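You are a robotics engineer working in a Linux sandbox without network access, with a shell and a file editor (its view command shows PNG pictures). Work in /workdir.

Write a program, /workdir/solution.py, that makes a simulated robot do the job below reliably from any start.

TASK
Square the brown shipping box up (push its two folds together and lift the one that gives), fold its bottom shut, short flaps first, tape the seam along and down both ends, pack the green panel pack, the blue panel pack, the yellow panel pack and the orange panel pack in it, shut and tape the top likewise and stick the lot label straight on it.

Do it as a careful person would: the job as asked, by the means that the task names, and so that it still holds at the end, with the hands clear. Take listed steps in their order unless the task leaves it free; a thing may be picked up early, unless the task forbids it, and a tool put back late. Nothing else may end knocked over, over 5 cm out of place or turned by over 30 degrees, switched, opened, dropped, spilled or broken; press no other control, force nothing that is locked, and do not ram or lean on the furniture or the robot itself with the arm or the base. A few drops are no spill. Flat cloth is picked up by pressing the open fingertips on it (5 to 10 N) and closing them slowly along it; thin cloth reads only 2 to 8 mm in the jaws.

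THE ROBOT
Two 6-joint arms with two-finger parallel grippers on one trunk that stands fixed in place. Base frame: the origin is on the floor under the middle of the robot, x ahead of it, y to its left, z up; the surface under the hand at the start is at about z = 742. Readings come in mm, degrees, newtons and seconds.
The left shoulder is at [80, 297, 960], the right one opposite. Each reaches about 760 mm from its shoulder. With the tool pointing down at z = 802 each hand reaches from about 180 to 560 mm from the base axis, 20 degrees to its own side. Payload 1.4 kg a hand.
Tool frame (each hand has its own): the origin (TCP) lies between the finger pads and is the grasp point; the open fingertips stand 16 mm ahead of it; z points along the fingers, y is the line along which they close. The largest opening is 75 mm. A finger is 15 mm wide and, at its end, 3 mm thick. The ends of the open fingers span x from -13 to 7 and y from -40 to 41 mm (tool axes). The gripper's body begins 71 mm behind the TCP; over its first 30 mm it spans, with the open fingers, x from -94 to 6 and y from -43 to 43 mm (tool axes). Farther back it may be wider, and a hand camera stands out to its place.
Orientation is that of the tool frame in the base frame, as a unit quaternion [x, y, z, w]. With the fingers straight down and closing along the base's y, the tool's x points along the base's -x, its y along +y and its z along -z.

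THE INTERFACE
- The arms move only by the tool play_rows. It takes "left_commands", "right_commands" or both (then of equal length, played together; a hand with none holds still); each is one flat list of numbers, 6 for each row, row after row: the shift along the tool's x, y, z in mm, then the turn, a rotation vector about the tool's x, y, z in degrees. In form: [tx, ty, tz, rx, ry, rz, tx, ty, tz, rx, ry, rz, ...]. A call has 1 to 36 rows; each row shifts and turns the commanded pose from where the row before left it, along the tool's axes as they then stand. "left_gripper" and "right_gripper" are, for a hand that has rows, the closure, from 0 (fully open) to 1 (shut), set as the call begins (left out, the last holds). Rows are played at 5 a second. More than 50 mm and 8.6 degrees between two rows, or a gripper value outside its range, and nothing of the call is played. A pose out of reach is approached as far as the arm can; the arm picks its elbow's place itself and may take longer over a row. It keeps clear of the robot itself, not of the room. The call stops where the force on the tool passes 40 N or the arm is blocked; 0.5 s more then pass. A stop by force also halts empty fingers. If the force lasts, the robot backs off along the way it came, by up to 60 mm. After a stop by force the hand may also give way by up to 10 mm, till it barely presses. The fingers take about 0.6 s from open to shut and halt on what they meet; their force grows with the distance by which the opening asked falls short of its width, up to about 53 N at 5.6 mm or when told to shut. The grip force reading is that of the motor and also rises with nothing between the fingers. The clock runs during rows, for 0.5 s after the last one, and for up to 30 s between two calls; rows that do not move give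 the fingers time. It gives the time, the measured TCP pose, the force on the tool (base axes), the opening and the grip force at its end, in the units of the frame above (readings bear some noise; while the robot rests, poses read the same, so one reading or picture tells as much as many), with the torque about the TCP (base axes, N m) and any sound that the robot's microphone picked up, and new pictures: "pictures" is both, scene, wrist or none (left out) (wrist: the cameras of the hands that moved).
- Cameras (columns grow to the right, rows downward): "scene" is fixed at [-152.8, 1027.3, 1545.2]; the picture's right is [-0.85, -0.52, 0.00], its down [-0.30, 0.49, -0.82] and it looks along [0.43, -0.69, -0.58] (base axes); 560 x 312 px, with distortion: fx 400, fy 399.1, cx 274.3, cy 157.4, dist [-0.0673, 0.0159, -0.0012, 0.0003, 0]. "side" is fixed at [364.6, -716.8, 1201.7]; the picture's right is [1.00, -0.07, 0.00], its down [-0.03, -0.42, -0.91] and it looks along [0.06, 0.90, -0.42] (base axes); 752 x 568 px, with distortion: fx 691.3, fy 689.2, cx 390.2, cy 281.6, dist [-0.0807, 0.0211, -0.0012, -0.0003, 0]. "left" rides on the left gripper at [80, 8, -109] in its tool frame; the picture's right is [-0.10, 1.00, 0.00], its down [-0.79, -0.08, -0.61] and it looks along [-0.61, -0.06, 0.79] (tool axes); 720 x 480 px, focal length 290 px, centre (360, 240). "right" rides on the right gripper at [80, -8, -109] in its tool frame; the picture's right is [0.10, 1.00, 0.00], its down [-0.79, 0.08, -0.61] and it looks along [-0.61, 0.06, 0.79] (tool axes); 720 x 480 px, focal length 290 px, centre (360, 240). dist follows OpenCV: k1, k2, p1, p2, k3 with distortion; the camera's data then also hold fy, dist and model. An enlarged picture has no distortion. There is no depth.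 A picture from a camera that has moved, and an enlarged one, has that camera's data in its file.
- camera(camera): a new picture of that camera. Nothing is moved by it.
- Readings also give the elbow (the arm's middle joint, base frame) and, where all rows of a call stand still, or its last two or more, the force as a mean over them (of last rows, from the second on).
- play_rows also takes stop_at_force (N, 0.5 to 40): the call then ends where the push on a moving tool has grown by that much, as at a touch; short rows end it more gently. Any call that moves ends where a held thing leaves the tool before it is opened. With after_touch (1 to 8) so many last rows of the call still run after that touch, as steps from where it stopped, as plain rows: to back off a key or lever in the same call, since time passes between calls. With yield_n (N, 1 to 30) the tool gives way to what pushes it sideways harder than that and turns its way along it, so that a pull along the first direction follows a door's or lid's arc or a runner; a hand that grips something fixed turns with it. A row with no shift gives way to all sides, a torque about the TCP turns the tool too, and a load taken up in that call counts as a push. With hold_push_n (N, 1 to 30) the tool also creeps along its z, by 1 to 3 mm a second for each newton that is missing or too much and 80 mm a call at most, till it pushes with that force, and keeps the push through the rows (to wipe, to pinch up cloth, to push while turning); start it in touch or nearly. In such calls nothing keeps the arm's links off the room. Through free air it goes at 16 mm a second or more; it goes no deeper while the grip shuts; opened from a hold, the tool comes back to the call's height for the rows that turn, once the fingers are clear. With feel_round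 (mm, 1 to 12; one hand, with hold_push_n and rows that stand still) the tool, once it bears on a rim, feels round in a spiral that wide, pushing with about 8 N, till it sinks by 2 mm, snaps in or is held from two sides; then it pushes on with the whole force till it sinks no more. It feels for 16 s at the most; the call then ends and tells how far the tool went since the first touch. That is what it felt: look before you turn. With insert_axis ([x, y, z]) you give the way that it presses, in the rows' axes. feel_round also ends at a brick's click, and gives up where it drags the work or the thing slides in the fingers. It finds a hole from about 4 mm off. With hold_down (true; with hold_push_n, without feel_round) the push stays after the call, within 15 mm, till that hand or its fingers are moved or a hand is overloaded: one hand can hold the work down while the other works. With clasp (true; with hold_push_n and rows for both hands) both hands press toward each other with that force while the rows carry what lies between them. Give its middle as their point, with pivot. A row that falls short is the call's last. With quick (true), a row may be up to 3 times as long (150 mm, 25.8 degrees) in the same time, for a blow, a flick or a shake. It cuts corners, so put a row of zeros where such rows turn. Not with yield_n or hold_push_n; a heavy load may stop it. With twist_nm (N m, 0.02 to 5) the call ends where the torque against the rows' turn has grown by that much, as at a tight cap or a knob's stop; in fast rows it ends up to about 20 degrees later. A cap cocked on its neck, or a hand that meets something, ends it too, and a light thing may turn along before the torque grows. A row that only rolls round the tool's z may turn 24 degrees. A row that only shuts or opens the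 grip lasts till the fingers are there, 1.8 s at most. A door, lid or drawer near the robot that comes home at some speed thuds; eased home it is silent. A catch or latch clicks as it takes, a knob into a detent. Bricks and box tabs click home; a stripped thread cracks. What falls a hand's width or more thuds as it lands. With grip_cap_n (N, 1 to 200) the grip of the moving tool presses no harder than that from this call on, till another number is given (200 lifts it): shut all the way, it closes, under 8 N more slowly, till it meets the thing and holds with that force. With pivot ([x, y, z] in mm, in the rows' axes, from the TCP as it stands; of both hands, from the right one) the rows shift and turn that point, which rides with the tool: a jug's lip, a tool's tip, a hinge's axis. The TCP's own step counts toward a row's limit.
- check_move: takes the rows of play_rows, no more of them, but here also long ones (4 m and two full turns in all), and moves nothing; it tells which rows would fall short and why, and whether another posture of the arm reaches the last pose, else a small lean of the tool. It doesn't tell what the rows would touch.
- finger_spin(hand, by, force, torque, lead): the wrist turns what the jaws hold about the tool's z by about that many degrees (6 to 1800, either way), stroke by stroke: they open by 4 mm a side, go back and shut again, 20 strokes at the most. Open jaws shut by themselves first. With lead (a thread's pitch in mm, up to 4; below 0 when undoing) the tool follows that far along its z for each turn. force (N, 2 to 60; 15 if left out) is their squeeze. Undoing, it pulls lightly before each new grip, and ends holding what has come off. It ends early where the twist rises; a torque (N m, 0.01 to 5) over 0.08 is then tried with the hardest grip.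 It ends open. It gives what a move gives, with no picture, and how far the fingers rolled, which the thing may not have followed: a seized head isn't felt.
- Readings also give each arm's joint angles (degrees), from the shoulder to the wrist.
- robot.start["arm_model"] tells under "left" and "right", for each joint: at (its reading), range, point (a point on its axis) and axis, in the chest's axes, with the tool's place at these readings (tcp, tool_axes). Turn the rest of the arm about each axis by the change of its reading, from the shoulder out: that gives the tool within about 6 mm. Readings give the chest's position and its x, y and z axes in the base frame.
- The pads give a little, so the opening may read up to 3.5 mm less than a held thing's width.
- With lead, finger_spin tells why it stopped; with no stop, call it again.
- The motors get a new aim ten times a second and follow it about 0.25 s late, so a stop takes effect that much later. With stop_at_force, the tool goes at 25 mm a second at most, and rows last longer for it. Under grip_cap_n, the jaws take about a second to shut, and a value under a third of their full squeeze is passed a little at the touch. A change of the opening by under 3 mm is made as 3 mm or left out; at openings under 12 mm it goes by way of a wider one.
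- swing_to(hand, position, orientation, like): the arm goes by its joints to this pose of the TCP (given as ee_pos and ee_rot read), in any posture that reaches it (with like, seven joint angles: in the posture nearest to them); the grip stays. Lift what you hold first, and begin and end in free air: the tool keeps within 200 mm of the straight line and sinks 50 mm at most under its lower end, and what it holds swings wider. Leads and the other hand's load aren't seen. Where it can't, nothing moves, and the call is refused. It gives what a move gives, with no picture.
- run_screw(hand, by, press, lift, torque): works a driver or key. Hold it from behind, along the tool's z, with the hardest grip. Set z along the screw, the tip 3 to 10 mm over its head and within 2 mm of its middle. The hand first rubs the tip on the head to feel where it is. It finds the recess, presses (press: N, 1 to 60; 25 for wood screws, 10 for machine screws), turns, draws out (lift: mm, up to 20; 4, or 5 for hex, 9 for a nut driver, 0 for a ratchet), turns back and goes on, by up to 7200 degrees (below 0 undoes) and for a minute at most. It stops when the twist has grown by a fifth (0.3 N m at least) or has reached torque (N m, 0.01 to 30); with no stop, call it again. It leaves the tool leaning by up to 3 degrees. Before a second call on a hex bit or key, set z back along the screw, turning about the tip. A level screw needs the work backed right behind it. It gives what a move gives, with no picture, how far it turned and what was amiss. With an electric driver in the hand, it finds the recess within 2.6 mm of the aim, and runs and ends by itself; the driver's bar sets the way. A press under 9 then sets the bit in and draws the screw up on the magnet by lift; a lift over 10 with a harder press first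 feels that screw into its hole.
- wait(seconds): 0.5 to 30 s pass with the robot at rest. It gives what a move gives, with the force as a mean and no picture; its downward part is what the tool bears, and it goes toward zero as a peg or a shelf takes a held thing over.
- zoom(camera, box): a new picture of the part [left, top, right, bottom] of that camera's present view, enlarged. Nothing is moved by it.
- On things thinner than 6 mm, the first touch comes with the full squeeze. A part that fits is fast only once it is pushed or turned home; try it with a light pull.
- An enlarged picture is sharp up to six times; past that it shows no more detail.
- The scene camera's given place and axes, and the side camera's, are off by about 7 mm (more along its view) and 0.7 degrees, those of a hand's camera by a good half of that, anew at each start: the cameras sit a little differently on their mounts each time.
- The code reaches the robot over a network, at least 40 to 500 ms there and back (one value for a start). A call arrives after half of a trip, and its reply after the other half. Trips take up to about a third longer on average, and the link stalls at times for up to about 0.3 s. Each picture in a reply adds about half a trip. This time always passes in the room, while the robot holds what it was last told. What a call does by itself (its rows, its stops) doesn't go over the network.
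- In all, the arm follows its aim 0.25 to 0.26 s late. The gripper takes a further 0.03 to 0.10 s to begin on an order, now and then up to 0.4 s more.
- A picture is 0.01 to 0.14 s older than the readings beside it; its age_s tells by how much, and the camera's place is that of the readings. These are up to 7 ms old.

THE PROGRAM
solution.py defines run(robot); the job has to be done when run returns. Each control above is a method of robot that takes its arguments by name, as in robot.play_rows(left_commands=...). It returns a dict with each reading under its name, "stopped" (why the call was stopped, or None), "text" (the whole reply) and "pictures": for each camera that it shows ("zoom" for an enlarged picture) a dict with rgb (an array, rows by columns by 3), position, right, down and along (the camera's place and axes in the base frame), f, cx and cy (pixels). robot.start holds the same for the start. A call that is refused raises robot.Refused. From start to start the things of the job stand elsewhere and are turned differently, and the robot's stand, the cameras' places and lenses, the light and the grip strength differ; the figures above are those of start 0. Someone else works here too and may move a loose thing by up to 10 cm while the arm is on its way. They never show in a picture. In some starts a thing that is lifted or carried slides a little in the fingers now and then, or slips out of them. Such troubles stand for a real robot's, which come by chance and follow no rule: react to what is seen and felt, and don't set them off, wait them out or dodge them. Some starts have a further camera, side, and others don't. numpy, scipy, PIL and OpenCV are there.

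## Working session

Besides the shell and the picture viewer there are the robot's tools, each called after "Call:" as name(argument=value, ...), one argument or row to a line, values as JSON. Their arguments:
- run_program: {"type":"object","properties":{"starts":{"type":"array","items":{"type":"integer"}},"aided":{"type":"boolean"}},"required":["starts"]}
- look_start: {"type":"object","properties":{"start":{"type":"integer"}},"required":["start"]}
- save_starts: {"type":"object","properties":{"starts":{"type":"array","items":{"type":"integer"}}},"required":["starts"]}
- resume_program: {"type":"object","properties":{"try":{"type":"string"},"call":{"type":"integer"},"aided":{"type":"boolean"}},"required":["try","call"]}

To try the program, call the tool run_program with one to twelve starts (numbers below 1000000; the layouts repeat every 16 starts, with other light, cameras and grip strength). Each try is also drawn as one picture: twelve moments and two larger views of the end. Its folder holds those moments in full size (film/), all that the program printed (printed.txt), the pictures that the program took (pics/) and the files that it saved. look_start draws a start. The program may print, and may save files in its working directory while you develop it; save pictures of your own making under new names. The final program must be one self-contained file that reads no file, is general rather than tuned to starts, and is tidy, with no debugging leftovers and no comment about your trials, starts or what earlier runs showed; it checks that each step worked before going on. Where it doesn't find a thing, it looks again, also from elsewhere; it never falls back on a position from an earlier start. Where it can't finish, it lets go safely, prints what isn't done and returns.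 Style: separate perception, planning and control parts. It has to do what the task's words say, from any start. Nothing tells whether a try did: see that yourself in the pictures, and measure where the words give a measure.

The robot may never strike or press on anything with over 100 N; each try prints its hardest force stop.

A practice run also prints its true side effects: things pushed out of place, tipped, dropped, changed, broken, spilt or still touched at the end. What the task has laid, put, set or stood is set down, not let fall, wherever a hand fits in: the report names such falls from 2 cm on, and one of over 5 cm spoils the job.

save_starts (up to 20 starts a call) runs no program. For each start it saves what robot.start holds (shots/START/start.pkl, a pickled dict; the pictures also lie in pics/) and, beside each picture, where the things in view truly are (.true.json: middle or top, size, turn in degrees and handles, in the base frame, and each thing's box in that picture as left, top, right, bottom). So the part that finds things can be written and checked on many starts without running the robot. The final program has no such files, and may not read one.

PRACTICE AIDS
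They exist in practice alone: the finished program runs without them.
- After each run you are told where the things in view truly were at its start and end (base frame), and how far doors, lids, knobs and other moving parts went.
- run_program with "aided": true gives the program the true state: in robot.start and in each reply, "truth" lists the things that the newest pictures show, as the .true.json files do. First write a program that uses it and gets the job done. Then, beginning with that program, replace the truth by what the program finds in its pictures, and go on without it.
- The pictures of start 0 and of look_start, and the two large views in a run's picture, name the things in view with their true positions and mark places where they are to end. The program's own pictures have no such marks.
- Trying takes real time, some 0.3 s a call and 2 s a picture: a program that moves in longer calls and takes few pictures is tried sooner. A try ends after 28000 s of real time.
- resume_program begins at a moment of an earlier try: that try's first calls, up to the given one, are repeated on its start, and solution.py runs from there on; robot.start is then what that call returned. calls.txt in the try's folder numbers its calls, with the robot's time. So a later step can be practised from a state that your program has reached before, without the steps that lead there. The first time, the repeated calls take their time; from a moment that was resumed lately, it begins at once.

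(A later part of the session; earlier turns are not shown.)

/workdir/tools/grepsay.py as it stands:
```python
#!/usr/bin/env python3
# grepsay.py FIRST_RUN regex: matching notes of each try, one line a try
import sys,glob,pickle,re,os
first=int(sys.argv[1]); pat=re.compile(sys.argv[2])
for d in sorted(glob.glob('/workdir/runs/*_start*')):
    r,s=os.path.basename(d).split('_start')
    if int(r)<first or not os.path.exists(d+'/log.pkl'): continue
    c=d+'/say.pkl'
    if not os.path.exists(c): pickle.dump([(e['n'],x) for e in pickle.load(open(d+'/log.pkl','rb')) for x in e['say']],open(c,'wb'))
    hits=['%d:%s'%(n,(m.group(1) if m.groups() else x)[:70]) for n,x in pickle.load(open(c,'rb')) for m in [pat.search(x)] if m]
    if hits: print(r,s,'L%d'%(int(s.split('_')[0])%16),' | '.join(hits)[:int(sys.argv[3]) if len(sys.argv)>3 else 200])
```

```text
truly, at the end (base frame, mm): brown shipping box middle [456.0, 22.0, 794.0], turned -90.0 degrees; green panel pack middle [413.0, 25.0, 768.0], turned 91.0 degrees; brown shipping box inside top [380.0, 22.0, 750.0], turned -90.0 degrees; blue panel pack middle [651.0, 106.0, 760.0], turned -8.0 degrees; yellow panel pack middle [280.0, -438.0, 760.0], turned 57.0 degrees; orange panel pack middle [596.0, -414.0, 761.0], turned -40.0 degrees; lot label middle [493.0, 214.0, 815.0], turned -74.0 degrees; label feeder middle [529.0, 224.0, 777.0], turned -74.0 degrees; brown shipping box front top flap middle [456.0, 22.0, 883.0], turned to 1.1 degrees (shut 90.0, open 0.0); brown shipping box front bottom flap middle [418.0, 22.0, 744.0], turned to 90.4 degrees (shut 90.0, open 0.0); boxing leaflet middle [760.0, -134.0, 873.0], turned -100.0 degrees; brown shipping box left top flap middle [379.0, 131.0, 879.0], turned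 to 0.1 degrees (shut 90.0, open 0.0); brown shipping box left wall middle [379.0, 132.0, 794.0], turned to 88.3 degrees (shut 90.0, open 0.0); brown shipping box left bottom flap middle [380.0, 93.0, 748.0], turned to 90.2 degrees (shut 90.0, open 0.0); brown shipping box right bottom flap middle [379.0, -54.0, 748.0], turned to 91.1 degrees (shut 90.0, open 0.0); brown shipping box right top flap middle [380.0, -92.0, 879.0], turned to -0.0 degrees (shut 90.0, open 0.0)
truly, parts that move: brown shipping box right bottom flap turns from 90 (shut) to 0 (open) degrees: -0 at the start, -0 to 170.2 on the way, 91.1 at the end; brown shipping box right wall turns from 90 (shut) to 0 (open) degrees: 2 at the start, 2 to 135 on the way, 88.3 at the end; brown shipping box back bottom flap turns from 90 (shut) to 0 (open) degrees: 0 at the start, 0 to 90.4 on the way, 90.4 at the end; brown shipping box back wall turns from 90 (shut) to 0 (open) degrees: 178 at the start, 45 to 178 on the way, 91.7 at the end; brown shipping box right top flap turns from 90 (shut) to 0 (open) degrees: -0 at the start, -0 to -0 on the way, -0 at the end; brown shipping box back top flap turns from 90 (shut) to 0 (open) degrees: 0 at the start, -1.3 to 3.4 on the way, 1.1 at the end; brown shipping box front bottom flap turns from 90 (shut) to 0 (open) degrees: 0 at the start, 0 to 90.5 on the way, 90.4 at the end; brown shipping box front top flap turns from 90 (shut) to 0 (open) degrees: 0 at the start, -3.3 to 2 on the way, 1.1 at the end
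[159] Trying again: the grip on the blue panel pack missed.
[173] Trying again: the grip on the blue panel pack missed.
[184] Trying again: the grip on the blue panel pack missed.
[195] Trying again: the grip on the blue panel pack missed.
[206] Trying again: the grip on the blue panel pack missed.
[217] Trying again: the grip on the blue panel pack missed.
[435] Trying again: the grip on the blue panel pack missed.
[446] Trying again: the grip on the blue panel pack missed.
[457] Trying again: the grip on the blue panel pack missed.
[468] Trying again: the grip on the blue panel pack missed.
[479] Trying again: the grip on the blue panel pack missed.
[490] EXC step 7 Setback('the grip on the blue panel pack missed')
[490] ['pack:2343', 'put_in:2359', 'move_pack:2129', 'take_pack:2113', 'take:2025']

start 137: the program ran to its end; ended at 1262 s after 678 calls; force stops 1, the hardest at 40 N; side effects: none; picture: runs/084_start137/film.png
truly, at the start (base frame, mm): brown shipping box middle [378.0, 112.0, 744.0], turned -80.0 degrees; green panel pack middle [378.0, 298.0, 760.0], turned 1.0 degrees; brown shipping box inside top [334.0, 104.0, 820.0], turned -80.0 degrees; blue panel pack middle [230.0, 365.0, 760.0], turned -111.0 degrees; yellow panel pack middle [317.0, -218.0, 761.0], turned 102.0 degrees; orange panel pack middle [486.0, -202.0, 761.0], turned 139.0 degrees; lot label middle [366.0, 445.0, 815.0], turned -122.0 degrees; brown shipping box back bottom flap middle [318.0, -51.0, 753.0], turned to 0.0 degrees (shut 90.0, open 0.0); label feeder middle [398.0, 425.0, 777.0], turned -122.0 degrees; brown shipping box back wall middle [405.0, -35.0, 753.0], turned to 178.0 degrees (shut 90.0, open 0.0); brown shipping box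 front bottom flap middle [290.0, 96.0, 744.0], turned to 0.0 degrees (shut 90.0, open 0.0); brown shipping box left wall middle [371.0, 147.0, 750.0], turned to 2.0 degrees (shut 90.0, open 0.0); brown shipping box right wall middle [412.0, -70.0, 746.0], turned to 2.0 degrees (shut 90.0, open 0.0); brown shipping box left bottom flap middle [288.0, 131.0, 750.0], turned to 0.0 degrees (shut 90.0, open 0.0); brown shipping box left top flap middle [455.0, 162.0, 750.0], turned to 0.0 degrees (shut 90.0, open 0.0); brown shipping box back top flap middle [492.0, -19.0, 753.0], turned to 0.0 degrees (shut 90.0, open 0.0)
truly, at the end (base frame, mm): brown shipping box middle [468.0, 52.0, 794.0], turned -49.0 degrees; green panel pack middle [435.0, 23.0, 769.0], turned -49.0 degrees; brown shipping box inside top [410.0, 2.0, 750.0], turned -49.0 degrees; blue panel pack middle [390.0, -16.0, 769.0], turned 130.0 degrees; yellow panel pack middle [426.0, 32.0, 809.0], turned -49.0 degrees; orange panel pack middle [376.0, -8.0, 809.0], turned -50.0 degrees; lot label middle [442.0, 21.0, 847.0], turned -140.0 degrees; label feeder middle [398.0, 425.0, 777.0], turned -122.0 degrees; red tape gun middle [465.0, -359.0, 769.0], turned 1.0 degrees; brown shipping box left wall middle [339.0, 84.0, 794.0], turned to 87.4 degrees (shut 90.0, open 0.0); brown shipping box left top flap middle [365.0, 56.0, 841.0], turned to 90.0 degrees (shut 90.0, open 0.0); brown shipping box back wall middle [356.0, -53.0, 794.0], turned to 92.6 degrees (shut 90.0, open 0.0); brown shipping box back top flap middle [385.0, -28.0, 845.0], turned to 90.3 degrees (shut 90.0, open 0.0); brown shipping box right top flap middle [459.0, -58.0, 839.0], turned to 92.5 degrees (shut 90.0, open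 0.0); brown shipping box front top flap middle [439.0, 27.0, 845.0], turned to 90.3 degrees (shut 90.0, open 0.0); brown shipping box left bottom flap middle [365.0, 56.0, 747.0], turned to 89.7 degrees (shut 90.0, open 0.0)
truly, parts that move: brown shipping box back bottom flap turns from 90 (shut) to 0 (open) degrees: 0 at the start, 0 to 90.4 on the way, 90 at the end; brown shipping box back wall turns from 90 (shut) to 0 (open) degrees: 178 at the start, 45 to 178 on the way, 92.6 at the end; brown shipping box front bottom flap turns from 90 (shut) to 0 (open) degrees: 0 at the start, 0 to 90.4 on the way, 90 at the end; brown shipping box left wall turns from 90 (shut) to 0 (open) degrees: 2 at the start, 2 to 135 on the way, 87.4 at the end; brown shipping box right wall turns from 90 (shut) to 0 (open) degrees: 2 at the start, 2 to 135 on the way, 87.4 at the end; brown shipping box left bottom flap turns from 90 (shut) to 0 (open) degrees: 0 at the start, 0 to 169.8 on the way, 89.7 at the end; brown shipping box left top flap turns from 90 (shut) to 0 (open) degrees: 0 at the start, -0.9 to 98.4 on the way, 90 at the end; brown shipping box back top flap turns from 90 (shut) to 0 (open) degrees: 0 at the start, -0.1 to 90.4 on the way, 90.3 at the end
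[115] Trying again: a move was stopped in row 4 (right hand): the force on the tool passed its limit at 40 N (the readings are from afte
[320] Trying again: a move was stopped in row 6 (left hand): the held thing left the tool.
[678] reached step 16 t 1261.5

start 138: the program ran to its end; ended at 1284 s after 641 calls; force stops 0; side effects: none; picture: runs/084_start138/film.png
truly, at the start (base frame, mm): brown shipping box middle [486.0, 90.0, 744.0], turned -81.0 degrees; green panel pack middle [336.0, 258.0, 761.0], turned 88.0 degrees; brown shipping box inside top [442.0, 83.0, 820.0], turned -81.0 degrees; blue panel pack middle [649.0, 292.0, 760.0], turned 0.0 degrees; yellow panel pack middle [384.0, -229.0, 761.0], turned -80.0 degrees; orange panel pack middle [565.0, -235.0, 760.0], turned 22.0 degrees; lot label middle [537.0, 397.0, 815.0], turned -48.0 degrees; brown shipping box back bottom flap middle [421.0, -71.0, 753.0], turned to 0.0 degrees (shut 90.0, open 0.0); brown shipping box right bottom flap middle [430.0, -106.0, 746.0], turned to -0.0 degrees (shut 90.0, open 0.0); brown shipping box front bottom flap middle [398.0, 77.0, 744.0], turned to 0.0 degrees (shut 90.0, open 0.0); brown shipping box left bottom flap middle [396.0, 112.0, 750.0], turned to 0.0 degrees (shut 90.0, open 0.0); brown shipping box back wall middle [509.0, -58.0, 753.0], turned to 178.0 degrees (shut 90.0, open 0.0); brown shipping box right wall middle [514.0, -93.0, 746.0], turned to 2.0 degrees (shut 90.0, open 0.0); label feeder middle [565.0, 422.0, 777.0], turned -48.0 degrees; brown shipping box left wall middle [480.0, 125.0, 750.0], turned to 2.0 degrees (shut 90.0, open 0.0); brown shipping box back top flap middle [596.0, -44.0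, 753.0], turned to 0.0 degrees (shut 90.0, open 0.0)
truly, at the end (base frame, mm): brown shipping box middle [478.0, 42.0, 794.0], turned -48.0 degrees; green panel pack middle [441.0, 13.0, 767.0], turned 133.0 degrees; brown shipping box inside top [421.0, -10.0, 750.0], turned -48.0 degrees; blue panel pack middle [396.0, -31.0, 768.0], turned 132.0 degrees; yellow panel pack middle [436.0, 22.0, 808.0], turned 133.0 degrees; orange panel pack middle [387.0, -22.0, 808.0], turned 133.0 degrees; lot label middle [450.0, 9.0, 847.0], turned -137.0 degrees; brown shipping box left wall middle [348.0, 70.0, 794.0], turned to 87.4 degrees (shut 90.0, open 0.0); brown shipping box left top flap middle [375.0, 43.0, 841.0], turned to 90.0 degrees (shut 90.0, open 0.0); brown shipping box back wall middle [369.0, -66.0, 794.0], turned to 92.6 degrees (shut 90.0, open 0.0); brown shipping box back top flap middle [397.0, -41.0, 845.0], turned to 90.2 degrees (shut 90.0, open 0.0); red tape gun middle [523.0, -371.0, 769.0], turned 11.0 degrees; brown shipping box right top flap middle [472.0, -68.0, 840.0], turned to 92.0 degrees (shut 90.0, open 0.0); label feeder middle [565.0, 422.0, 777.0], turned -48.0 degrees; brown shipping box right wall middle [499.0, -95.0, 794.0], turned to 87.4 degrees (shut 90.0, open 0.0); brown shipping box front top flap middle [450.0, 16.0, 845.0], turned to 90.3 degrees (shut 90.0, open 0.0)
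truly, parts that move: brown shipping box back bottom flap turns from 90 (shut) to 0 (open) degrees: 0 at the start, -1.4 to 90.5 on the way, 90 at the end; brown shipping box right bottom flap turns from 90 (shut) to 0 (open) degrees: -0 at the start, -0 to 169.4 on the way, 89.7 at the end; brown shipping box front bottom flap turns from 90 (shut) to 0 (open) degrees: 0 at the start, -1.5 to 90.5 on the way, 90 at the end; brown shipping box left bottom flap turns from 90 (shut) to 0 (open) degrees: 0 at the start, 0 to 169.3 on the way, 89.7 at the end; brown shipping box back wall turns from 90 (shut) to 0 (open) degrees: 178 at the start, 45 to 178 on the way, 92.6 at the end; brown shipping box right wall turns from 90 (shut) to 0 (open) degrees: 2 at the start, 2 to 135 on the way, 87.4 at the end; brown shipping box left wall turns from 90 (shut) to 0 (open) degrees: 2 at the start, 2 to 135 on the way, 87.4 at the end; brown shipping box back top flap turns from 90 (shut) to 0 (open) degrees: 0 at the start, -0.8 to 90.4 on the way, 90.2 at the end
[641] reached step 16 t 1284.0

start 139: the program ran to its end; ended at 1213 s after 634 calls; force stops 0; side effects: none; picture: runs/084_start139/film.png
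truly, at the start (base frame, mm): brown shipping box middle [466.0, 58.0, 744.0], turned -82.0 degrees; green panel pack middle [588.0, 227.0, 761.0], turned 160.0 degrees; brown shipping box inside top [421.0, 51.0, 820.0], turned -82.0 degrees; blue panel pack middle [382.0, 225.0, 761.0], turned -95.0 degrees; yellow panel pack middle [414.0, -270.0, 761.0], turned -153.0 degrees; orange panel pack middle [543.0, -287.0, 760.0], turned 8.0 degrees; lot label middle [452.0, 391.0, 815.0], turned -83.0 degrees; brown shipping box back bottom flap middle [399.0, -103.0, 753.0], turned to 0.0 degrees (shut 90.0, open 0.0); brown shipping box back wall middle [487.0, -91.0, 753.0], turned to 178.0 degrees (shut 90.0, open 0.0); brown shipping box front bottom flap middle [378.0, 45.0, 744.0], turned to 0.0 degrees (shut 90.0, open 0.0); brown shipping box right wall middle [492.0, -126.0, 746.0], turned to 2.0 degrees (shut 90.0, open 0.0); brown shipping box left bottom flap middle [377.0, 81.0, 750.0], turned to 0.0 degrees (shut 90.0, open 0.0); brown shipping box left wall middle [461.0, 93.0, 750.0], turned to 2.0 degrees (shut 90.0, open 0.0); brown shipping box back top flap middle [575.0, -78.0, 753.0], turned to 0.0 degrees (shut 90.0, open 0.0); brown shipping box right top flap middle [576.0, -114.0, 746.0], turned to -0.0 degrees (shut 90.0, open 0.0); label feeder middle [490.0, 396.0, 777.0], turned -83.0 degrees
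truly, at the end (base frame, mm): brown shipping box middle [453.0, 11.0, 794.0], turned -49.0 degrees; green panel pack middle [416.0, -15.0, 768.0], turned 131.0 degrees; brown shipping box inside top [394.0, -39.0, 750.0], turned -49.0 degrees; blue panel pack middle [374.0, -59.0, 769.0], turned -49.0 degrees; yellow panel pack middle [409.0, -10.0, 808.0], turned -49.0 degrees; orange panel pack middle [362.0, -50.0, 809.0], turned 131.0 degrees; lot label middle [426.0, -17.0, 847.0], turned -139.0 degrees; label feeder middle [490.0, 396.0, 777.0], turned -84.0 degrees; brown shipping box back wall middle [341.0, -95.0, 794.0], turned to 92.6 degrees (shut 90.0, open 0.0); brown shipping box back top flap middle [369.0, -70.0, 845.0], turned to 90.3 degrees (shut 90.0, open 0.0); brown shipping box right top flap middle [444.0, -99.0, 839.0], turned to 92.6 degrees (shut 90.0, open 0.0); brown shipping box left wall middle [323.0, 43.0, 794.0], turned to 87.4 degrees (shut 90.0, open 0.0); brown shipping box right wall middle [470.0, -127.0, 794.0], turned to 87.4 degrees (shut 90.0, open 0.0); brown shipping box left top flap middle [350.0, 15.0, 841.0], turned to 90.0 degrees (shut 90.0, open 0.0); brown shipping box back bottom flap middle [369.0, -70.0, 744.0], turned to 90.0 degrees (shut 90.0, open 0.0); brown shipping box front top flap middle [424.0, -14.0, 845.0], turned to 90.3 degrees (shut 90.0, open 0.0)
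truly, parts that move: brown shipping box back bottom flap turns from 90 (shut) to 0 (open) degrees: 0 at the start, 0 to 90.4 on the way, 90 at the end; brown shipping box back wall turns from 90 (shut) to 0 (open) degrees: 178 at the start, 45 to 178 on the way, 92.6 at the end; brown shipping box front bottom flap turns from 90 (shut) to 0 (open) degrees: 0 at the start, 0 to 90.4 on the way, 90 at the end; brown shipping box right wall turns from 90 (shut) to 0 (open) degrees: 2 at the start, 2 to 135 on the way, 87.4 at the end; brown shipping box left bottom flap turns from 90 (shut) to 0 (open) degrees: 0 at the start, 0 to 170 on the way, 89.7 at the end; brown shipping box left wall turns from 90 (shut) to 0 (open) degrees: 2 at the start, 2 to 135 on the way, 87.4 at the end; brown shipping box back top flap turns from 90 (shut) to 0 (open) degrees: 0 at the start, -2.9 to 90.4 on the way, 90.3 at the end; brown shipping box right top flap turns from 90 (shut) to 0 (open) degrees: -0 at the start, -1 to 169.7 on the way, 92.6 at the end
[634] reached step 16 t 1212.5

start 141: the program ran to its end; ended at 735 s after 374 calls; force stops 0; side effects: none; picture: runs/084_start141/film.png
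truly, at the start (base frame, mm): brown shipping box middle [308.0, 2.0, 744.0], turned -82.0 degrees; green panel pack middle [425.0, 203.0, 760.0], turned -175.0 degrees; brown shipping box inside top [264.0, -4.0, 820.0], turned -82.0 degrees; blue panel pack middle [295.0, 290.0, 760.0], turned -140.0 degrees; yellow panel pack middle [317.0, -313.0, 761.0], turned -169.0 degrees; orange panel pack middle [472.0, -334.0, 760.0], turned -2.0 degrees; lot label middle [400.0, 327.0, 815.0], turned -69.0 degrees; brown shipping box back wall middle [329.0, -146.0, 753.0], turned to 178.0 degrees (shut 90.0, open 0.0); brown shipping box back bottom flap middle [241.0, -159.0, 753.0], turned to 0.0 degrees (shut 90.0, open 0.0); brown shipping box right wall middle [334.0, -181.0, 746.0], turned to 2.0 degrees (shut 90.0, open 0.0); brown shipping box left wall middle [303.0, 37.0, 750.0], turned to 2.0 degrees (shut 90.0, open 0.0); brown shipping box right bottom flap middle [250.0, -193.0, 746.0], turned to -0.0 degrees (shut 90.0, open 0.0); brown shipping box back top flap middle [417.0, -134.0, 753.0], turned to 0.0 degrees (shut 90.0, open 0.0); brown shipping box left top flap middle [387.0, 49.0, 750.0], turned to 0.0 degrees (shut 90.0, open 0.0); brown shipping box right top flap middle [418.0, -169.0, 746.0], turned to -0.0 degrees (shut 90.0, open 0.0); brown shipping box left bottom flap middle [219.0, 25.0, 750.0], turned to 0.0 degrees (shut 90.0, open 0.0)
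truly, at the end (base frame, mm): brown shipping box middle [473.0, -21.0, 794.0], turned -95.0 degrees; green panel pack middle [508.0, 213.0, 760.0], turned -179.0 degrees; brown shipping box inside top [397.0, -14.0, 750.0], turned -95.0 degrees; blue panel pack middle [295.0, 290.0, 760.0], turned -140.0 degrees; yellow panel pack middle [317.0, -313.0, 761.0], turned -169.0 degrees; orange panel pack middle [472.0, -334.0, 760.0], turned -2.0 degrees; lot label middle [400.0, 327.0, 815.0], turned -69.0 degrees; brown shipping box left top flap middle [406.0, 94.0, 879.0], turned to -0.0 degrees (shut 90.0, open 0.0); label feeder middle [436.0, 340.0, 777.0], turned -69.0 degrees; brown shipping box left wall middle [406.0, 94.0, 794.0], turned to 87.4 degrees (shut 90.0, open 0.0); brown shipping box left bottom flap middle [404.0, 56.0, 748.0], turned to 90.3 degrees (shut 90.0, open 0.0); brown shipping box back top flap middle [320.0, -14.0, 883.0], turned to 1.3 degrees (shut 90.0, open 0.0); brown shipping box right top flap middle [386.0, -129.0, 879.0], turned to -0.0 degrees (shut 90.0, open 0.0); brown shipping box front top flap middle [473.0, -21.0, 883.0], turned to -0.1 degrees (shut 90.0, open 0.0); brown shipping box back wall middle [320.0, -14.0, 794.0], turned to 92.6 degrees (shut 90.0, open 0.0); brown shipping box right wall middle [386.0, -129.0, 794.0], turned to 87.4 degrees (shut 90.0, open 0.0)
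truly, parts that move: brown shipping box back wall turns from 90 (shut) to 0 (open) degrees: 178 at the start, 45 to 178 on the way, 92.6 at the end; brown shipping box back bottom flap turns from 90 (shut) to 0 (open) degrees: 0 at the start, -0.7 to 90.4 on the way, 90.3 at the end; brown shipping box right wall turns from 90 (shut) to 0 (open) degrees: 2 at the start, 2 to 135 on the way, 87.4 at the end; brown shipping box left wall turns from 90 (shut) to 0 (open) degrees: 2 at the start, 2 to 135 on the way, 87.4 at the end; brown shipping box right bottom flap turns from 90 (shut) to 0 (open) degrees: -0 at the start, -0 to 170.1 on the way, 91 at the end; brown shipping box back top flap turns from 90 (shut) to 0 (open) degrees: 0 at the start, -0.9 to 2.4 on the way, 1.3 at the end; brown shipping box left top flap turns from 90 (shut) to 0 (open) degrees: 0 at the start, 0 to 0 on the way, -0 at the end; brown shipping box right top flap turns from 90 (shut) to 0 (open) degrees: -0 at the start, -0 to -0 on the way, -0 at the end
[282] Trying again: a move was stopped in row 7 (left hand): the held thing left the tool.
[323] Trying again: the grip on the green panel pack missed.
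[335] Trying again: the grip on the green panel pack missed.
[348] Trying again: the grip on the green panel pack missed.
[361] Trying again: the grip on the green panel pack missed.
[374] EXC step 6 Setback('the grip on the green panel pack missed')
[374] ['persist:1892', 'pack:2343', 'put_in:2360', 'take_pack:2113', 'take:2025']

start 142: the program ran to its end; ended at 1348 s after 649 calls; force stops 0; side effects: none; picture: runs/084_start142/film.png
truly, at the start (base frame, mm): brown shipping box middle [438.0, -23.0, 744.0], turned -88.0 degrees; green panel pack middle [441.0, 373.0, 760.0], turned -5.0 degrees; brown shipping box inside top [393.0, -24.0, 820.0], turned -88.0 degrees; blue panel pack middle [459.0, 195.0, 760.0], turned 31.0 degrees; yellow panel pack middle [414.0, -341.0, 760.0], turned -29.0 degrees; orange panel pack middle [530.0, -349.0, 760.0], turned -29.0 degrees; lot label middle [544.0, 323.0, 815.0], turned -84.0 degrees; brown shipping box back bottom flap middle [354.0, -175.0, 753.0], turned to 0.0 degrees (shut 90.0, open 0.0); brown shipping box front bottom flap middle [349.0, -25.0, 744.0], turned to 0.0 degrees (shut 90.0, open 0.0); brown shipping box left bottom flap middle [352.0, 10.0, 750.0], turned to 0.0 degrees (shut 90.0, open 0.0); brown shipping box right bottom flap middle [359.0, -210.0, 746.0], turned to -0.0 degrees (shut 90.0, open 0.0); brown shipping box back wall middle [443.0, -172.0, 753.0], turned to 178.0 degrees (shut 90.0, open 0.0); brown shipping box left wall middle [437.0, 12.0, 750.0], turned to 2.0 degrees (shut 90.0, open 0.0); label feeder middle [582.0, 328.0, 777.0], turned -84.0 degrees; brown shipping box back top flap middle [532.0, -170.0, 753.0], turned to 0.0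 degrees (shut 90.0, open 0.0); brown shipping box front top flap middle [527.0, -20.0, 744.0], turned to 0.0 degrees (shut 90.0, open 0.0)
truly, at the end (base frame, mm): brown shipping box middle [447.0, 24.0, 794.0], turned -48.0 degrees; green panel pack middle [412.0, -4.0, 767.0], turned -47.0 degrees; brown shipping box inside top [390.0, -27.0, 750.0], turned -48.0 degrees; blue panel pack middle [367.0, -45.0, 768.0], turned -49.0 degrees; yellow panel pack middle [406.0, 3.0, 808.0], turned 133.0 degrees; orange panel pack middle [359.0, -39.0, 808.0], turned 131.0 degrees; lot label middle [419.0, -7.0, 847.0], turned -138.0 degrees; brown shipping box back wall middle [337.0, -83.0, 794.0], turned to 92.6 degrees (shut 90.0, open 0.0); brown shipping box back top flap middle [366.0, -58.0, 845.0], turned to 90.2 degrees (shut 90.0, open 0.0); brown shipping box left wall middle [318.0, 53.0, 794.0], turned to 87.4 degrees (shut 90.0, open 0.0); brown shipping box right top flap middle [440.0, -86.0, 839.0], turned to 92.8 degrees (shut 90.0, open 0.0); brown shipping box left top flap middle [344.0, 26.0, 841.0], turned to 90.0 degrees (shut 90.0, open 0.0); red tape gun middle [478.0, -500.0, 769.0], turned -16.0 degrees; brown shipping box right wall middle [467.0, -113.0, 794.0], turned to 87.4 degrees (shut 90.0, open 0.0); label feeder middle [582.0, 328.0, 777.0], turned -84.0 degrees; brown shipping box back bottom flap middle [366.0, -58.0, 744.0], turned to 90.0 degrees (shut 90.0, open 0.0)
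truly, parts that move: brown shipping box back bottom flap turns from 90 (shut) to 0 (open) degrees: 0 at the start, -1.4 to 90.4 on the way, 90 at the end; brown shipping box front bottom flap turns from 90 (shut) to 0 (open) degrees: 0 at the start, -1.5 to 90.4 on the way, 90 at the end; brown shipping box left bottom flap turns from 90 (shut) to 0 (open) degrees: 0 at the start, 0 to 170.3 on the way, 89.7 at the end; brown shipping box right bottom flap turns from 90 (shut) to 0 (open) degrees: -0 at the start, -0 to 168.3 on the way, 89.7 at the end; brown shipping box back wall turns from 90 (shut) to 0 (open) degrees: 178 at the start, 45 to 178 on the way, 92.6 at the end; brown shipping box left wall turns from 90 (shut) to 0 (open) degrees: 2 at the start, 2 to 135 on the way, 87.4 at the end; brown shipping box back top flap turns from 90 (shut) to 0 (open) degrees: 0 at the start, -0.4 to 90.4 on the way, 90.2 at the end; brown shipping box front top flap turns from 90 (shut) to 0 (open) degrees: 0 at the start, -1.7 to 90.3 on the way, 90.3 at the end
[649] reached step 16 t 1347.5

start 144: the program ran to its end; ended at 1163 s after 578 calls; force stops 0; side effects: none; picture: runs/084_start144/film.png
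truly, at the start (base frame, mm): brown shipping box middle [430.0, 105.0, 744.0], turned -94.0 degrees; green panel pack middle [298.0, 418.0, 760.0], turned -43.0 degrees; brown shipping box inside top [385.0, 108.0, 820.0], turned -94.0 degrees; blue panel pack middle [335.0, 299.0, 760.0], turned 27.0 degrees; yellow panel pack middle [322.0, -218.0, 761.0], turned -16.0 degrees; orange panel pack middle [494.0, -202.0, 760.0], turned 10.0 degrees; lot label middle [397.0, 425.0, 815.0], turned -84.0 degrees; brown shipping box back bottom flap middle [330.0, -38.0, 753.0], turned to 0.0 degrees (shut 90.0, open 0.0); brown shipping box right bottom flap middle [331.0, -73.0, 746.0], turned to -0.0 degrees (shut 90.0, open 0.0); brown shipping box back wall middle [418.0, -45.0, 753.0], turned to 178.0 degrees (shut 90.0, open 0.0); brown shipping box front bottom flap middle [341.0, 112.0, 744.0], turned to 0.0 degrees (shut 90.0, open 0.0); label feeder middle [434.0, 429.0, 777.0], turned -84.0 degrees; brown shipping box left bottom flap middle [348.0, 147.0, 750.0], turned to 0.0 degrees (shut 90.0, open 0.0); brown shipping box left wall middle [433.0, 140.0, 750.0], turned to 2.0 degrees (shut 90.0, open 0.0); brown shipping box back top flap middle [507.0, -52.0, 753.0], turned to 0.0 degrees (shut 90.0, open 0.0); brown shipping box left top flap middle [517.0, 133.0, 750.0], turned to 0.0 degrees (shut 90.0, open 0.0)
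truly, at the end (base frame, mm): brown shipping box middle [451.0, 50.0, 794.0], turned -49.0 degrees; green panel pack middle [416.0, 24.0, 767.0], turned 132.0 degrees; brown shipping box inside top [394.0, 0.0, 750.0], turned -49.0 degrees; blue panel pack middle [373.0, -19.0, 769.0], turned -49.0 degrees; yellow panel pack middle [406.0, 28.0, 808.0], turned 132.0 degrees; orange panel pack middle [359.0, -12.0, 809.0], turned 131.0 degrees; lot label middle [424.0, 21.0, 847.0], turned -139.0 degrees; label feeder middle [435.0, 429.0, 777.0], turned -84.0 degrees; red tape gun middle [451.0, -332.0, 769.0], turned 7.0 degrees; brown shipping box left wall middle [322.0, 81.0, 794.0], turned to 87.4 degrees (shut 90.0, open 0.0); brown shipping box left top flap middle [348.0, 54.0, 841.0], turned to 90.0 degrees (shut 90.0, open 0.0); brown shipping box back wall middle [340.0, -56.0, 794.0], turned to 92.6 degrees (shut 90.0, open 0.0); brown shipping box back top flap middle [369.0, -31.0, 845.0], turned to 90.3 degrees (shut 90.0, open 0.0); brown shipping box right top flap middle [443.0, -59.0, 839.0], turned to 92.6 degrees (shut 90.0, open 0.0); brown shipping box front top flap middle [423.0, 25.0, 845.0], turned to 90.3 degrees (shut 90.0, open 0.0); brown shipping box right wall middle [469.0, -87.0, 794.0], turned to 87.4 degrees (shut 90.0, open 0.0)
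truly, parts that move: brown shipping box back bottom flap turns from 90 (shut) to 0 (open) degrees: 0 at the start, 0 to 90.3 on the way, 90 at the end; brown shipping box right bottom flap turns from 90 (shut) to 0 (open) degrees: -0 at the start, -0 to 169 on the way, 89.7 at the end; brown shipping box back wall turns from 90 (shut) to 0 (open) degrees: 178 at the start, 45 to 178 on the way, 92.6 at the end; brown shipping box front bottom flap turns from 90 (shut) to 0 (open) degrees: 0 at the start, 0 to 90.4 on the way, 90 at the end; brown shipping box left bottom flap turns from 90 (shut) to 0 (open) degrees: 0 at the start, 0 to 170.3 on the way, 89.7 at the end; brown shipping box left wall turns from 90 (shut) to 0 (open) degrees: 2 at the start, 2 to 135 on the way, 87.4 at the end; brown shipping box back top flap turns from 90 (shut) to 0 (open) degrees: 0 at the start, -0.8 to 90.4 on the way, 90.3 at the end; brown shipping box left top flap turns from 90 (shut) to 0 (open) degrees: 0 at the start, 0 to 98.5 on the way, 90 at the end
[578] reached step 16 t 1163.0

start 145: the program ran to its end; ended at 1089 s after 597 calls; force stops 0; side effects: none; picture: runs/084_start145/film.png
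truly, at the start (base frame, mm): brown shipping box middle [466.0, 70.0, 744.0], turned -109.0 degrees; green panel pack middle [342.0, 334.0, 760.0], turned -118.0 degrees; brown shipping box inside top [424.0, 84.0, 820.0], turned -109.0 degrees; blue panel pack middle [492.0, 295.0, 760.0], turned -14.0 degrees; yellow panel pack middle [259.0, -202.0, 761.0], turned 96.0 degrees; orange panel pack middle [400.0, -230.0, 760.0], turned 170.0 degrees; lot label middle [507.0, 411.0, 815.0], turned -90.0 degrees; brown shipping box back bottom flap middle [333.0, -42.0, 753.0], turned to 0.0 degrees (shut 90.0, open 0.0); brown shipping box left bottom flap middle [398.0, 131.0, 750.0], turned to 0.0 degrees (shut 90.0, open 0.0); brown shipping box right bottom flap middle [325.0, -77.0, 746.0], turned to -0.0 degrees (shut 90.0, open 0.0); brown shipping box front bottom flap middle [382.0, 99.0, 744.0], turned to 0.0 degrees (shut 90.0, open 0.0); brown shipping box back wall middle [417.0, -72.0, 753.0], turned to 178.0 degrees (shut 90.0, open 0.0); brown shipping box right wall middle [405.0, -105.0, 746.0], turned to 2.0 degrees (shut 90.0, open 0.0); brown shipping box left wall middle [478.0, 103.0, 750.0], turned to 2.0 degrees (shut 90.0, open 0.0); brown shipping box back top flap middle [501.0, -101.0, 753.0], turned to 0.0 degrees (shut 90.0, open 0.0); brown shipping box right top flap middle [485.0, -133.0, 746.0], turned to -0.0 degrees (shut 90.0, open 0.0)
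truly, at the end (base frame, mm): brown shipping box middle [467.0, 38.0, 794.0], turned -48.0 degrees; green panel pack middle [430.0, 9.0, 767.0], turned 132.0 degrees; brown shipping box inside top [410.0, -13.0, 750.0], turned -48.0 degrees; blue panel pack middle [383.0, -31.0, 768.0], turned -50.0 degrees; yellow panel pack middle [428.0, 15.0, 808.0], turned -48.0 degrees; orange panel pack middle [377.0, -26.0, 808.0], turned -48.0 degrees; lot label middle [439.0, 7.0, 847.0], turned -138.0 degrees; red tape gun middle [427.0, -374.0, 769.0], turned -10.0 degrees; brown shipping box left wall middle [337.0, 68.0, 794.0], turned to 87.4 degrees (shut 90.0, open 0.0); brown shipping box left top flap middle [364.0, 41.0, 841.0], turned to 90.0 degrees (shut 90.0, open 0.0); brown shipping box back wall middle [357.0, -69.0, 794.0], turned to 92.6 degrees (shut 90.0, open 0.0); brown shipping box back top flap middle [385.0, -43.0, 845.0], turned to 90.3 degrees (shut 90.0, open 0.0); label feeder middle [544.0, 411.0, 777.0], turned -90.0 degrees; brown shipping box front top flap middle [438.0, 13.0, 845.0], turned to 90.3 degrees (shut 90.0, open 0.0); brown shipping box left bottom flap middle [364.0, 41.0, 747.0], turned to 89.7 degrees (shut 90.0, open 0.0); brown shipping box back bottom flap middle [385.0, -43.0, 744.0], turned to 90.0 degrees (shut 90.0, open 0.0)
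truly, parts that move: brown shipping box back bottom flap turns from 90 (shut) to 0 (open) degrees: 0 at the start, -0.7 to 90.4 on the way, 90 at the end; brown shipping box left bottom flap turns from 90 (shut) to 0 (open) degrees: 0 at the start, 0 to 169.1 on the way, 89.7 at the end; brown shipping box right bottom flap turns from 90 (shut) to 0 (open) degrees: -0 at the start, -0 to 169.2 on the way, 89.7 at the end; brown shipping box front bottom flap turns from 90 (shut) to 0 (open) degrees: 0 at the start, -0.6 to 90.4 on the way, 90 at the end; brown shipping box back wall turns from 90 (shut) to 0 (open) degrees: 178 at the start, 45 to 178 on the way, 92.6 at the end; brown shipping box right wall turns from 90 (shut) to 0 (open) degrees: 2 at the start, 2 to 135 on the way, 87.4 at the end; brown shipping box left wall turns from 90 (shut) to 0 (open) degrees: 2 at the start, 2 to 135 on the way, 87.4 at the end; brown shipping box back top flap turns from 90 (shut) to 0 (open) degrees: 0 at the start, -0.7 to 90.4 on the way, 90.3 at the end
[261] Trying again: something has been moved.
[597] reached step 16 t 1088.5

start 146: the program ran to its end; ended at 1219 s after 648 calls; force stops 0; side effects: none; picture: runs/084_start146/film.png
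truly, at the start (base frame, mm): brown shipping box middle [399.0, 56.0, 744.0], turned -103.0 degrees; green panel pack middle [497.0, 432.0, 760.0], turned 100.0 degrees; brown shipping box inside top [356.0, 66.0, 820.0], turned -103.0 degrees; blue panel pack middle [545.0, 254.0, 761.0], turned -108.0 degrees; yellow panel pack middle [317.0, -274.0, 760.0], turned -14.0 degrees; orange panel pack middle [473.0, -274.0, 760.0], turned -161.0 degrees; lot label middle [390.0, 314.0, 815.0], turned -93.0 degrees; brown shipping box back bottom flap middle [279.0, -70.0, 753.0], turned to 0.0 degrees (shut 90.0, open 0.0); label feeder middle [428.0, 312.0, 777.0], turned -93.0 degrees; brown shipping box right bottom flap middle [275.0, -106.0, 746.0], turned to -0.0 degrees (shut 90.0, open 0.0); brown shipping box back wall middle [365.0, -91.0, 753.0], turned to 178.0 degrees (shut 90.0, open 0.0); brown shipping box left bottom flap middle [324.0, 109.0, 750.0], turned to 0.0 degrees (shut 90.0, open 0.0); brown shipping box right wall middle [357.0, -125.0, 746.0], turned to 2.0 degrees (shut 90.0, open 0.0); brown shipping box left wall middle [407.0, 90.0, 750.0], turned to 2.0 degrees (shut 90.0, open 0.0); brown shipping box front bottom flap middle [312.0, 76.0, 744.0], turned to 0.0 degrees (shut 90.0, open 0.0); brown shipping box back top flap middle [452.0, -111.0, 753.0], turned to 0.0 degrees (shut 90.0, open 0.0)
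truly, at the end (base frame, mm): brown shipping box middle [439.0, 12.0, 794.0], turned -51.0 degrees; green panel pack middle [403.0, -14.0, 767.0], turned -50.0 degrees; brown shipping box inside top [380.0, -37.0, 750.0], turned -51.0 degrees; blue panel pack middle [354.0, -53.0, 768.0], turned 129.0 degrees; yellow panel pack middle [399.0, -8.0, 808.0], turned 130.0 degrees; orange panel pack middle [350.0, -50.0, 808.0], turned -50.0 degrees; lot label middle [413.0, -15.0, 847.0], turned -141.0 degrees; label feeder middle [428.0, 312.0, 777.0], turned -93.0 degrees; red tape gun middle [434.0, -414.0, 769.0], turned 1.0 degrees; brown shipping box back top flap middle [354.0, -67.0, 845.0], turned to 90.2 degrees (shut 90.0, open 0.0); brown shipping box back wall middle [325.0, -91.0, 794.0], turned to 92.6 degrees (shut 90.0, open 0.0); brown shipping box right top flap middle [428.0, -97.0, 840.0], turned to 92.1 degrees (shut 90.0, open 0.0); brown shipping box right wall middle [453.0, -126.0, 794.0], turned to 87.4 degrees (shut 90.0, open 0.0); brown shipping box left wall middle [311.0, 47.0, 794.0], turned to 87.4 degrees (shut 90.0, open 0.0); brown shipping box left top flap middle [336.0, 18.0, 841.0], turned to 90.0 degrees (shut 90.0, open 0.0); brown shipping box back bottom flap middle [354.0, -67.0, 744.0], turned to 90.0 degrees (shut 90.0, open 0.0)
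truly, parts that move: brown shipping box back bottom flap turns from 90 (shut) to 0 (open) degrees: 0 at the start, 0 to 90.4 on the way, 90 at the end; brown shipping box right bottom flap turns from 90 (shut) to 0 (open) degrees: -0 at the start, -0 to 169.2 on the way, 89.7 at the end; brown shipping box back wall turns from 90 (shut) to 0 (open) degrees: 178 at the start, 45 to 178 on the way, 92.6 at the end; brown shipping box left bottom flap turns from 90 (shut) to 0 (open) degrees: 0 at the start, 0 to 169.4 on the way, 89.7 at the end; brown shipping box right wall turns from 90 (shut) to 0 (open) degrees: 2 at the start, 2 to 135 on the way, 87.4 at the end; brown shipping box left wall turns from 90 (shut) to 0 (open) degrees: 2 at the start, 2 to 135 on the way, 87.4 at the end; brown shipping box front bottom flap turns from 90 (shut) to 0 (open) degrees: 0 at the start, 0 to 90.4 on the way, 90.3 at the end; brown shipping box back top flap turns from 90 (shut) to 0 (open) degrees: 0 at the start, -0.4 to 90.4 on the way, 90.2 at the end
[648] reached step 16 t 1219.0

start 147: the program ran to its end; ended at 703 s after 313 calls; force stops 0; side effects: none; picture: runs/084_start147/film.png
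truly, at the start (base frame, mm): brown shipping box middle [343.0, -61.0, 744.0], turned -76.0 degrees; green panel pack middle [283.0, 133.0, 760.0], turned -1.0 degrees; brown shipping box inside top [299.0, -72.0, 820.0], turned -76.0 degrees; blue panel pack middle [208.0, 236.0, 760.0], turned -90.0 degrees; yellow panel pack middle [233.0, -403.0, 761.0], turned -106.0 degrees; orange panel pack middle [482.0, -419.0, 760.0], turned -102.0 degrees; lot label middle [395.0, 248.0, 815.0], turned -85.0 degrees; brown shipping box left wall middle [334.0, -27.0, 750.0], turned to 2.0 degrees (shut 90.0, open 0.0); brown shipping box left top flap middle [416.0, -7.0, 750.0], turned to 0.0 degrees (shut 90.0, open 0.0); label feeder middle [433.0, 251.0, 777.0], turned -85.0 degrees; brown shipping box left bottom flap middle [252.0, -48.0, 750.0], turned to 0.0 degrees (shut 90.0, open 0.0); brown shipping box back bottom flap middle [293.0, -228.0, 753.0], turned to 0.0 degrees (shut 90.0, open 0.0); brown shipping box front top flap middle [429.0, -40.0, 744.0], turned to 0.0 degrees (shut 90.0, open 0.0); brown shipping box back wall middle [379.0, -207.0, 753.0], turned to 178.0 degrees (shut 90.0, open 0.0); brown shipping box right bottom flap middle [305.0, -261.0, 746.0], turned to -0.0 degrees (shut 90.0, open 0.0); brown shipping box front bottom flap middle [256.0, -83.0, 744.0], turned to 0.0 degrees (shut 90.0, open 0.0)
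truly, at the end (base frame, mm): brown shipping box middle [469.0, -60.0, 794.0], turned -97.0 degrees; green panel pack middle [423.0, -50.0, 768.0], turned -97.0 degrees; brown shipping box inside top [393.0, -50.0, 750.0], turned -97.0 degrees; blue panel pack middle [208.0, 236.0, 760.0], turned -90.0 degrees; yellow panel pack middle [233.0, -403.0, 761.0], turned -106.0 degrees; orange panel pack middle [462.0, -438.0, 760.0], turned -109.0 degrees; lot label middle [395.0, 248.0, 815.0], turned -85.0 degrees; brown shipping box left top flap middle [407.0, 58.0, 879.0], turned to -1.5 degrees (shut 90.0, open 0.0); label feeder middle [433.0, 251.0, 777.0], turned -85.0 degrees; brown shipping box right top flap middle [379.0, -164.0, 879.0], turned to -0.0 degrees (shut 90.0, open 0.0); brown shipping box left wall middle [407.0, 57.0, 794.0], turned to 87.4 degrees (shut 90.0, open 0.0); brown shipping box back top flap middle [317.0, -47.0, 883.0], turned to 1.2 degrees (shut 90.0, open 0.0); brown shipping box back wall middle [316.0, -47.0, 794.0], turned to 92.6 degrees (shut 90.0, open 0.0); brown shipping box right wall middle [378.0, -164.0, 794.0], turned to 87.4 degrees (shut 90.0, open 0.0); red tape gun middle [316.0, -573.0, 769.0], turned 2.0 degrees; brown shipping box left bottom flap middle [404.0, 19.0, 748.0], turned to 90.0 degrees (shut 90.0, open 0.0)
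truly, parts that move: brown shipping box left wall turns from 90 (shut) to 0 (open) degrees: 2 at the start, 2 to 135 on the way, 87.4 at the end; brown shipping box left top flap turns from 90 (shut) to 0 (open) degrees: 0 at the start, -1.6 to 0 on the way, -1.5 at the end; brown shipping box left bottom flap turns from 90 (shut) to 0 (open) degrees: 0 at the start, 0 to 169.9 on the way, 90 at the end; brown shipping box back bottom flap turns from 90 (shut) to 0 (open) degrees: 0 at the start, -0.9 to 90.4 on the way, 90.3 at the end; brown shipping box front top flap turns from 90 (shut) to 0 (open) degrees: 0 at the start, -2.1 to 1.8 on the way, -0.3 at the end; brown shipping box back wall turns from 90 (shut) to 0 (open) degrees: 178 at the start, 45 to 178 on the way, 92.6 at the end; brown shipping box right bottom flap turns from 90 (shut) to 0 (open) degrees: -0 at the start, -0 to 169.3 on the way, 90.3 at the end; brown shipping box front bottom flap turns from 90 (shut) to 0 (open) degrees: 0 at the start, -0.6 to 90.4 on the way, 90.3 at the end
[308] Trying again: a move was out of reach.
[309] Trying again: there is no room or reach to push the blue panel pack clear.
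[310] Trying again: there is no room or reach to push the blue panel pack clear.
[311] Trying again: there is no room or reach to push the blue panel pack clear.
[312] Trying again: there is no room or reach to push the blue panel pack clear.
[313] EXC step 7 Setback('there is no room or reach to push the blue panel pack clear')
[313] ['move_pack:2128', 'free_pack:2117', 'freeing:1621', 'w:2597', 'need:1394']
```

```bash
cd /workdir; python3 tools/tr.py 84 141 278 337 -h -t green | cut -c1-200 | tail -32; python3 tools/tr.py 84 141 316 324 -a -h -t green | cut -c1-200
```

```text
278 606s take_pack>take>settle L  l[421,204,775] F[0,0,0] w72.0 green(425,202,760)y-175 t0
279 609s take_pack>take>grip L  l[421,203,774] F[-2,1,0] w45.1 green(425,203,760)y-175 t0
281 610s take_pack>take>check_load    
       load True [-3.9  0.  -5.5]
282 613s put_in>take_pack>take L  l[422,204,828] F[-3,0,0] w37.8  stopped:stopped in row 7 (left hand): the held thing left the tool; the comman
       PRINT Trying again: a move was stopped in row 7 (left hand): the held thing left the tool.
311 644s locate>find>look_around    
       see green [423.7 200.1 782.7] 5.6 [] share 0.82 doubt 1.25 | need grip the green panel pack 19.92
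313 648s take_pack>take>look L  l[419,200,859] F[0,0,0] w57.0 green(507,211,760)y-176 t0
314 648s put_in>take_pack>take    
       see green [504.8 209.  786. ] 4.1 [] share 0.73 doubt 2.22 | need grip the green panel pack 20.0
317 653s put_in>take_pack>take    
       see green [507.8 210.6 786. ] 1.3 [] share 0.93 doubt 1.6
321 662s take_pack>take>grip L  l[502,211,780] F[0,0,0] w45.4 green(508,212,760)y-178 t0
323 665s put_in>take_pack>take L  l[497,210,852] F[1,0,0] w58.2 
       PRINT Trying again: the grip on the green panel pack missed.
324 666s recover LR  l[497,210,866] F[-3,1,0] w58.2 r[200,-143,1014] F[0,0,-1] w74.9 
       need grip the green panel pack 20.0
327 668s put_in>take_pack>take    
       see green [508.3 210.5 786.1] 0.3 [] share 0.86 doubt 1.9
333 679s take_pack>take>grip L  l[503,212,781] F[-2,0,0] w45.4 green(508,213,760)y-180 t0
335 682s put_in>take_pack>take L  l[500,213,852] F[-4,1,-1] w58.2 
       PRINT Trying again: the grip on the green panel pack missed.
336 683s recover LR  l[500,213,852] F[1,0,0] w58.2 r[198,-142,1014] F[1,-1,0] w74.9 
       need grip the green panel pack 20.0
316 653s take_pack>take>look L  l[498,209,860] F[-2,1,0] w57.0 green(507,211,760)y-176 t0
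317 653s put_in>take_pack>take    
       see green [507.8 210.6 786. ] 1.3 [] share 0.93 doubt 1.6
318 656s put_in>take_pack>take L  l[502,211,825] F[1,0,1] w72.0 
319 657s take_pack>take>settle L  l[502,212,822] F[0,-1,1] w72.0 
320 658s take_pack>take>shift L  l[503,211,784] F[0,1,0] w72.0 
321 662s take_pack>take>grip L  l[502,211,780] F[0,0,0] w45.4 green(508,212,760)y-178 t0
322 663s take_pack>take>grip L  l[502,211,780] F[0,0,0] w58.2 
323 665s put_in>take_pack>take L  l[497,210,852] F[1,0,0] w58.2 
       PRINT Trying again: the grip on the green panel pack missed.
324 666s recover LR  l[497,210,866] F[-3,1,0] w58.2 r[200,-143,1014] F[0,0,-1] w74.9 
       need grip the green panel pack 20.0
```

```bash
cd /workdir && python3 tools/tr.py 84 135 140 160 -a -h -t blue | cut -c1-200
```

```text
140 301s move_pack>set_down>check_load    blue(550,85,760)y-9 t0
       load True [ 6.9  0.1 -7.2]
141 304s make_room>move_pack>set_down L  l[318,244,780] F[-1,0,-2] w45.4 
142 305s make_room>move_pack>set_down L  l[318,243,772] F[0,0,1] w45.4 
143 306s set_down>release>shift L  l[318,243,772] F[0,0,2] w45.4 
144 307s set_down>release>grip L  l[315,243,769] F[-1,0,0] w58.3 
145 309s make_room>move_pack>set_down L  l[314,244,824] F[0,-1,-1] w58.3 
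146 310s move_pack>set_down>look L  l[314,244,824] F[0,0,1] w58.3 
147 310s make_room>move_pack>set_down    
       see green [319.7 239.2 780.2] 122.2 [] share 1.0 doubt 1.41 | need grip the blue panel pack 14.93
148 314s take>go>travel L  l[544,86,862] F[3,-1,-1] w58.3 
149 315s take_pack>take>look L  l[544,85,861] F[0,0,0] w58.3 
150 315s move_pack>take_pack>take    
       see blue [547.   84.3 779.5] 170.3 [] share 1.0 doubt 1.11
151 318s move_pack>take_pack>take L  l[546,86,824] F[3,-2,0] w72.4 blue(649,100,760)y-10 t0
152 319s take_pack>take>settle L  l[545,85,814] F[-3,1,1] w72.4 
153 320s take_pack>take>settle L  l[547,84,818] F[2,-2,0] w72.4 
154 321s take_pack>take>shift L  l[549,80,785] F[-2,0,0] w72.4 
155 322s take_pack>take>settle L  l[545,79,780] F[1,0,1] w72.4 
156 323s take_pack>take>settle L  l[545,79,779] F[-1,0,1] w72.4 
157 329s take_pack>take>grip L  l[544,80,777] F[0,0,0] w0.0 
158 331s take_pack>take>grip L  l[544,80,777] F[0,0,0] w58.0 
159 332s move_pack>take_pack>take L  l[545,81,852] F[0,1,-2] w58.0 
       PRINT Trying again: the grip on the blue panel pack missed.
160 334s move_box>make_room>recover LR  l[530,88,895] F[0,0,0] w58.0 r[357,-230,1046] F[-2,0,-1] w75.1 
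       need grip the blue panel pack 14.93
```

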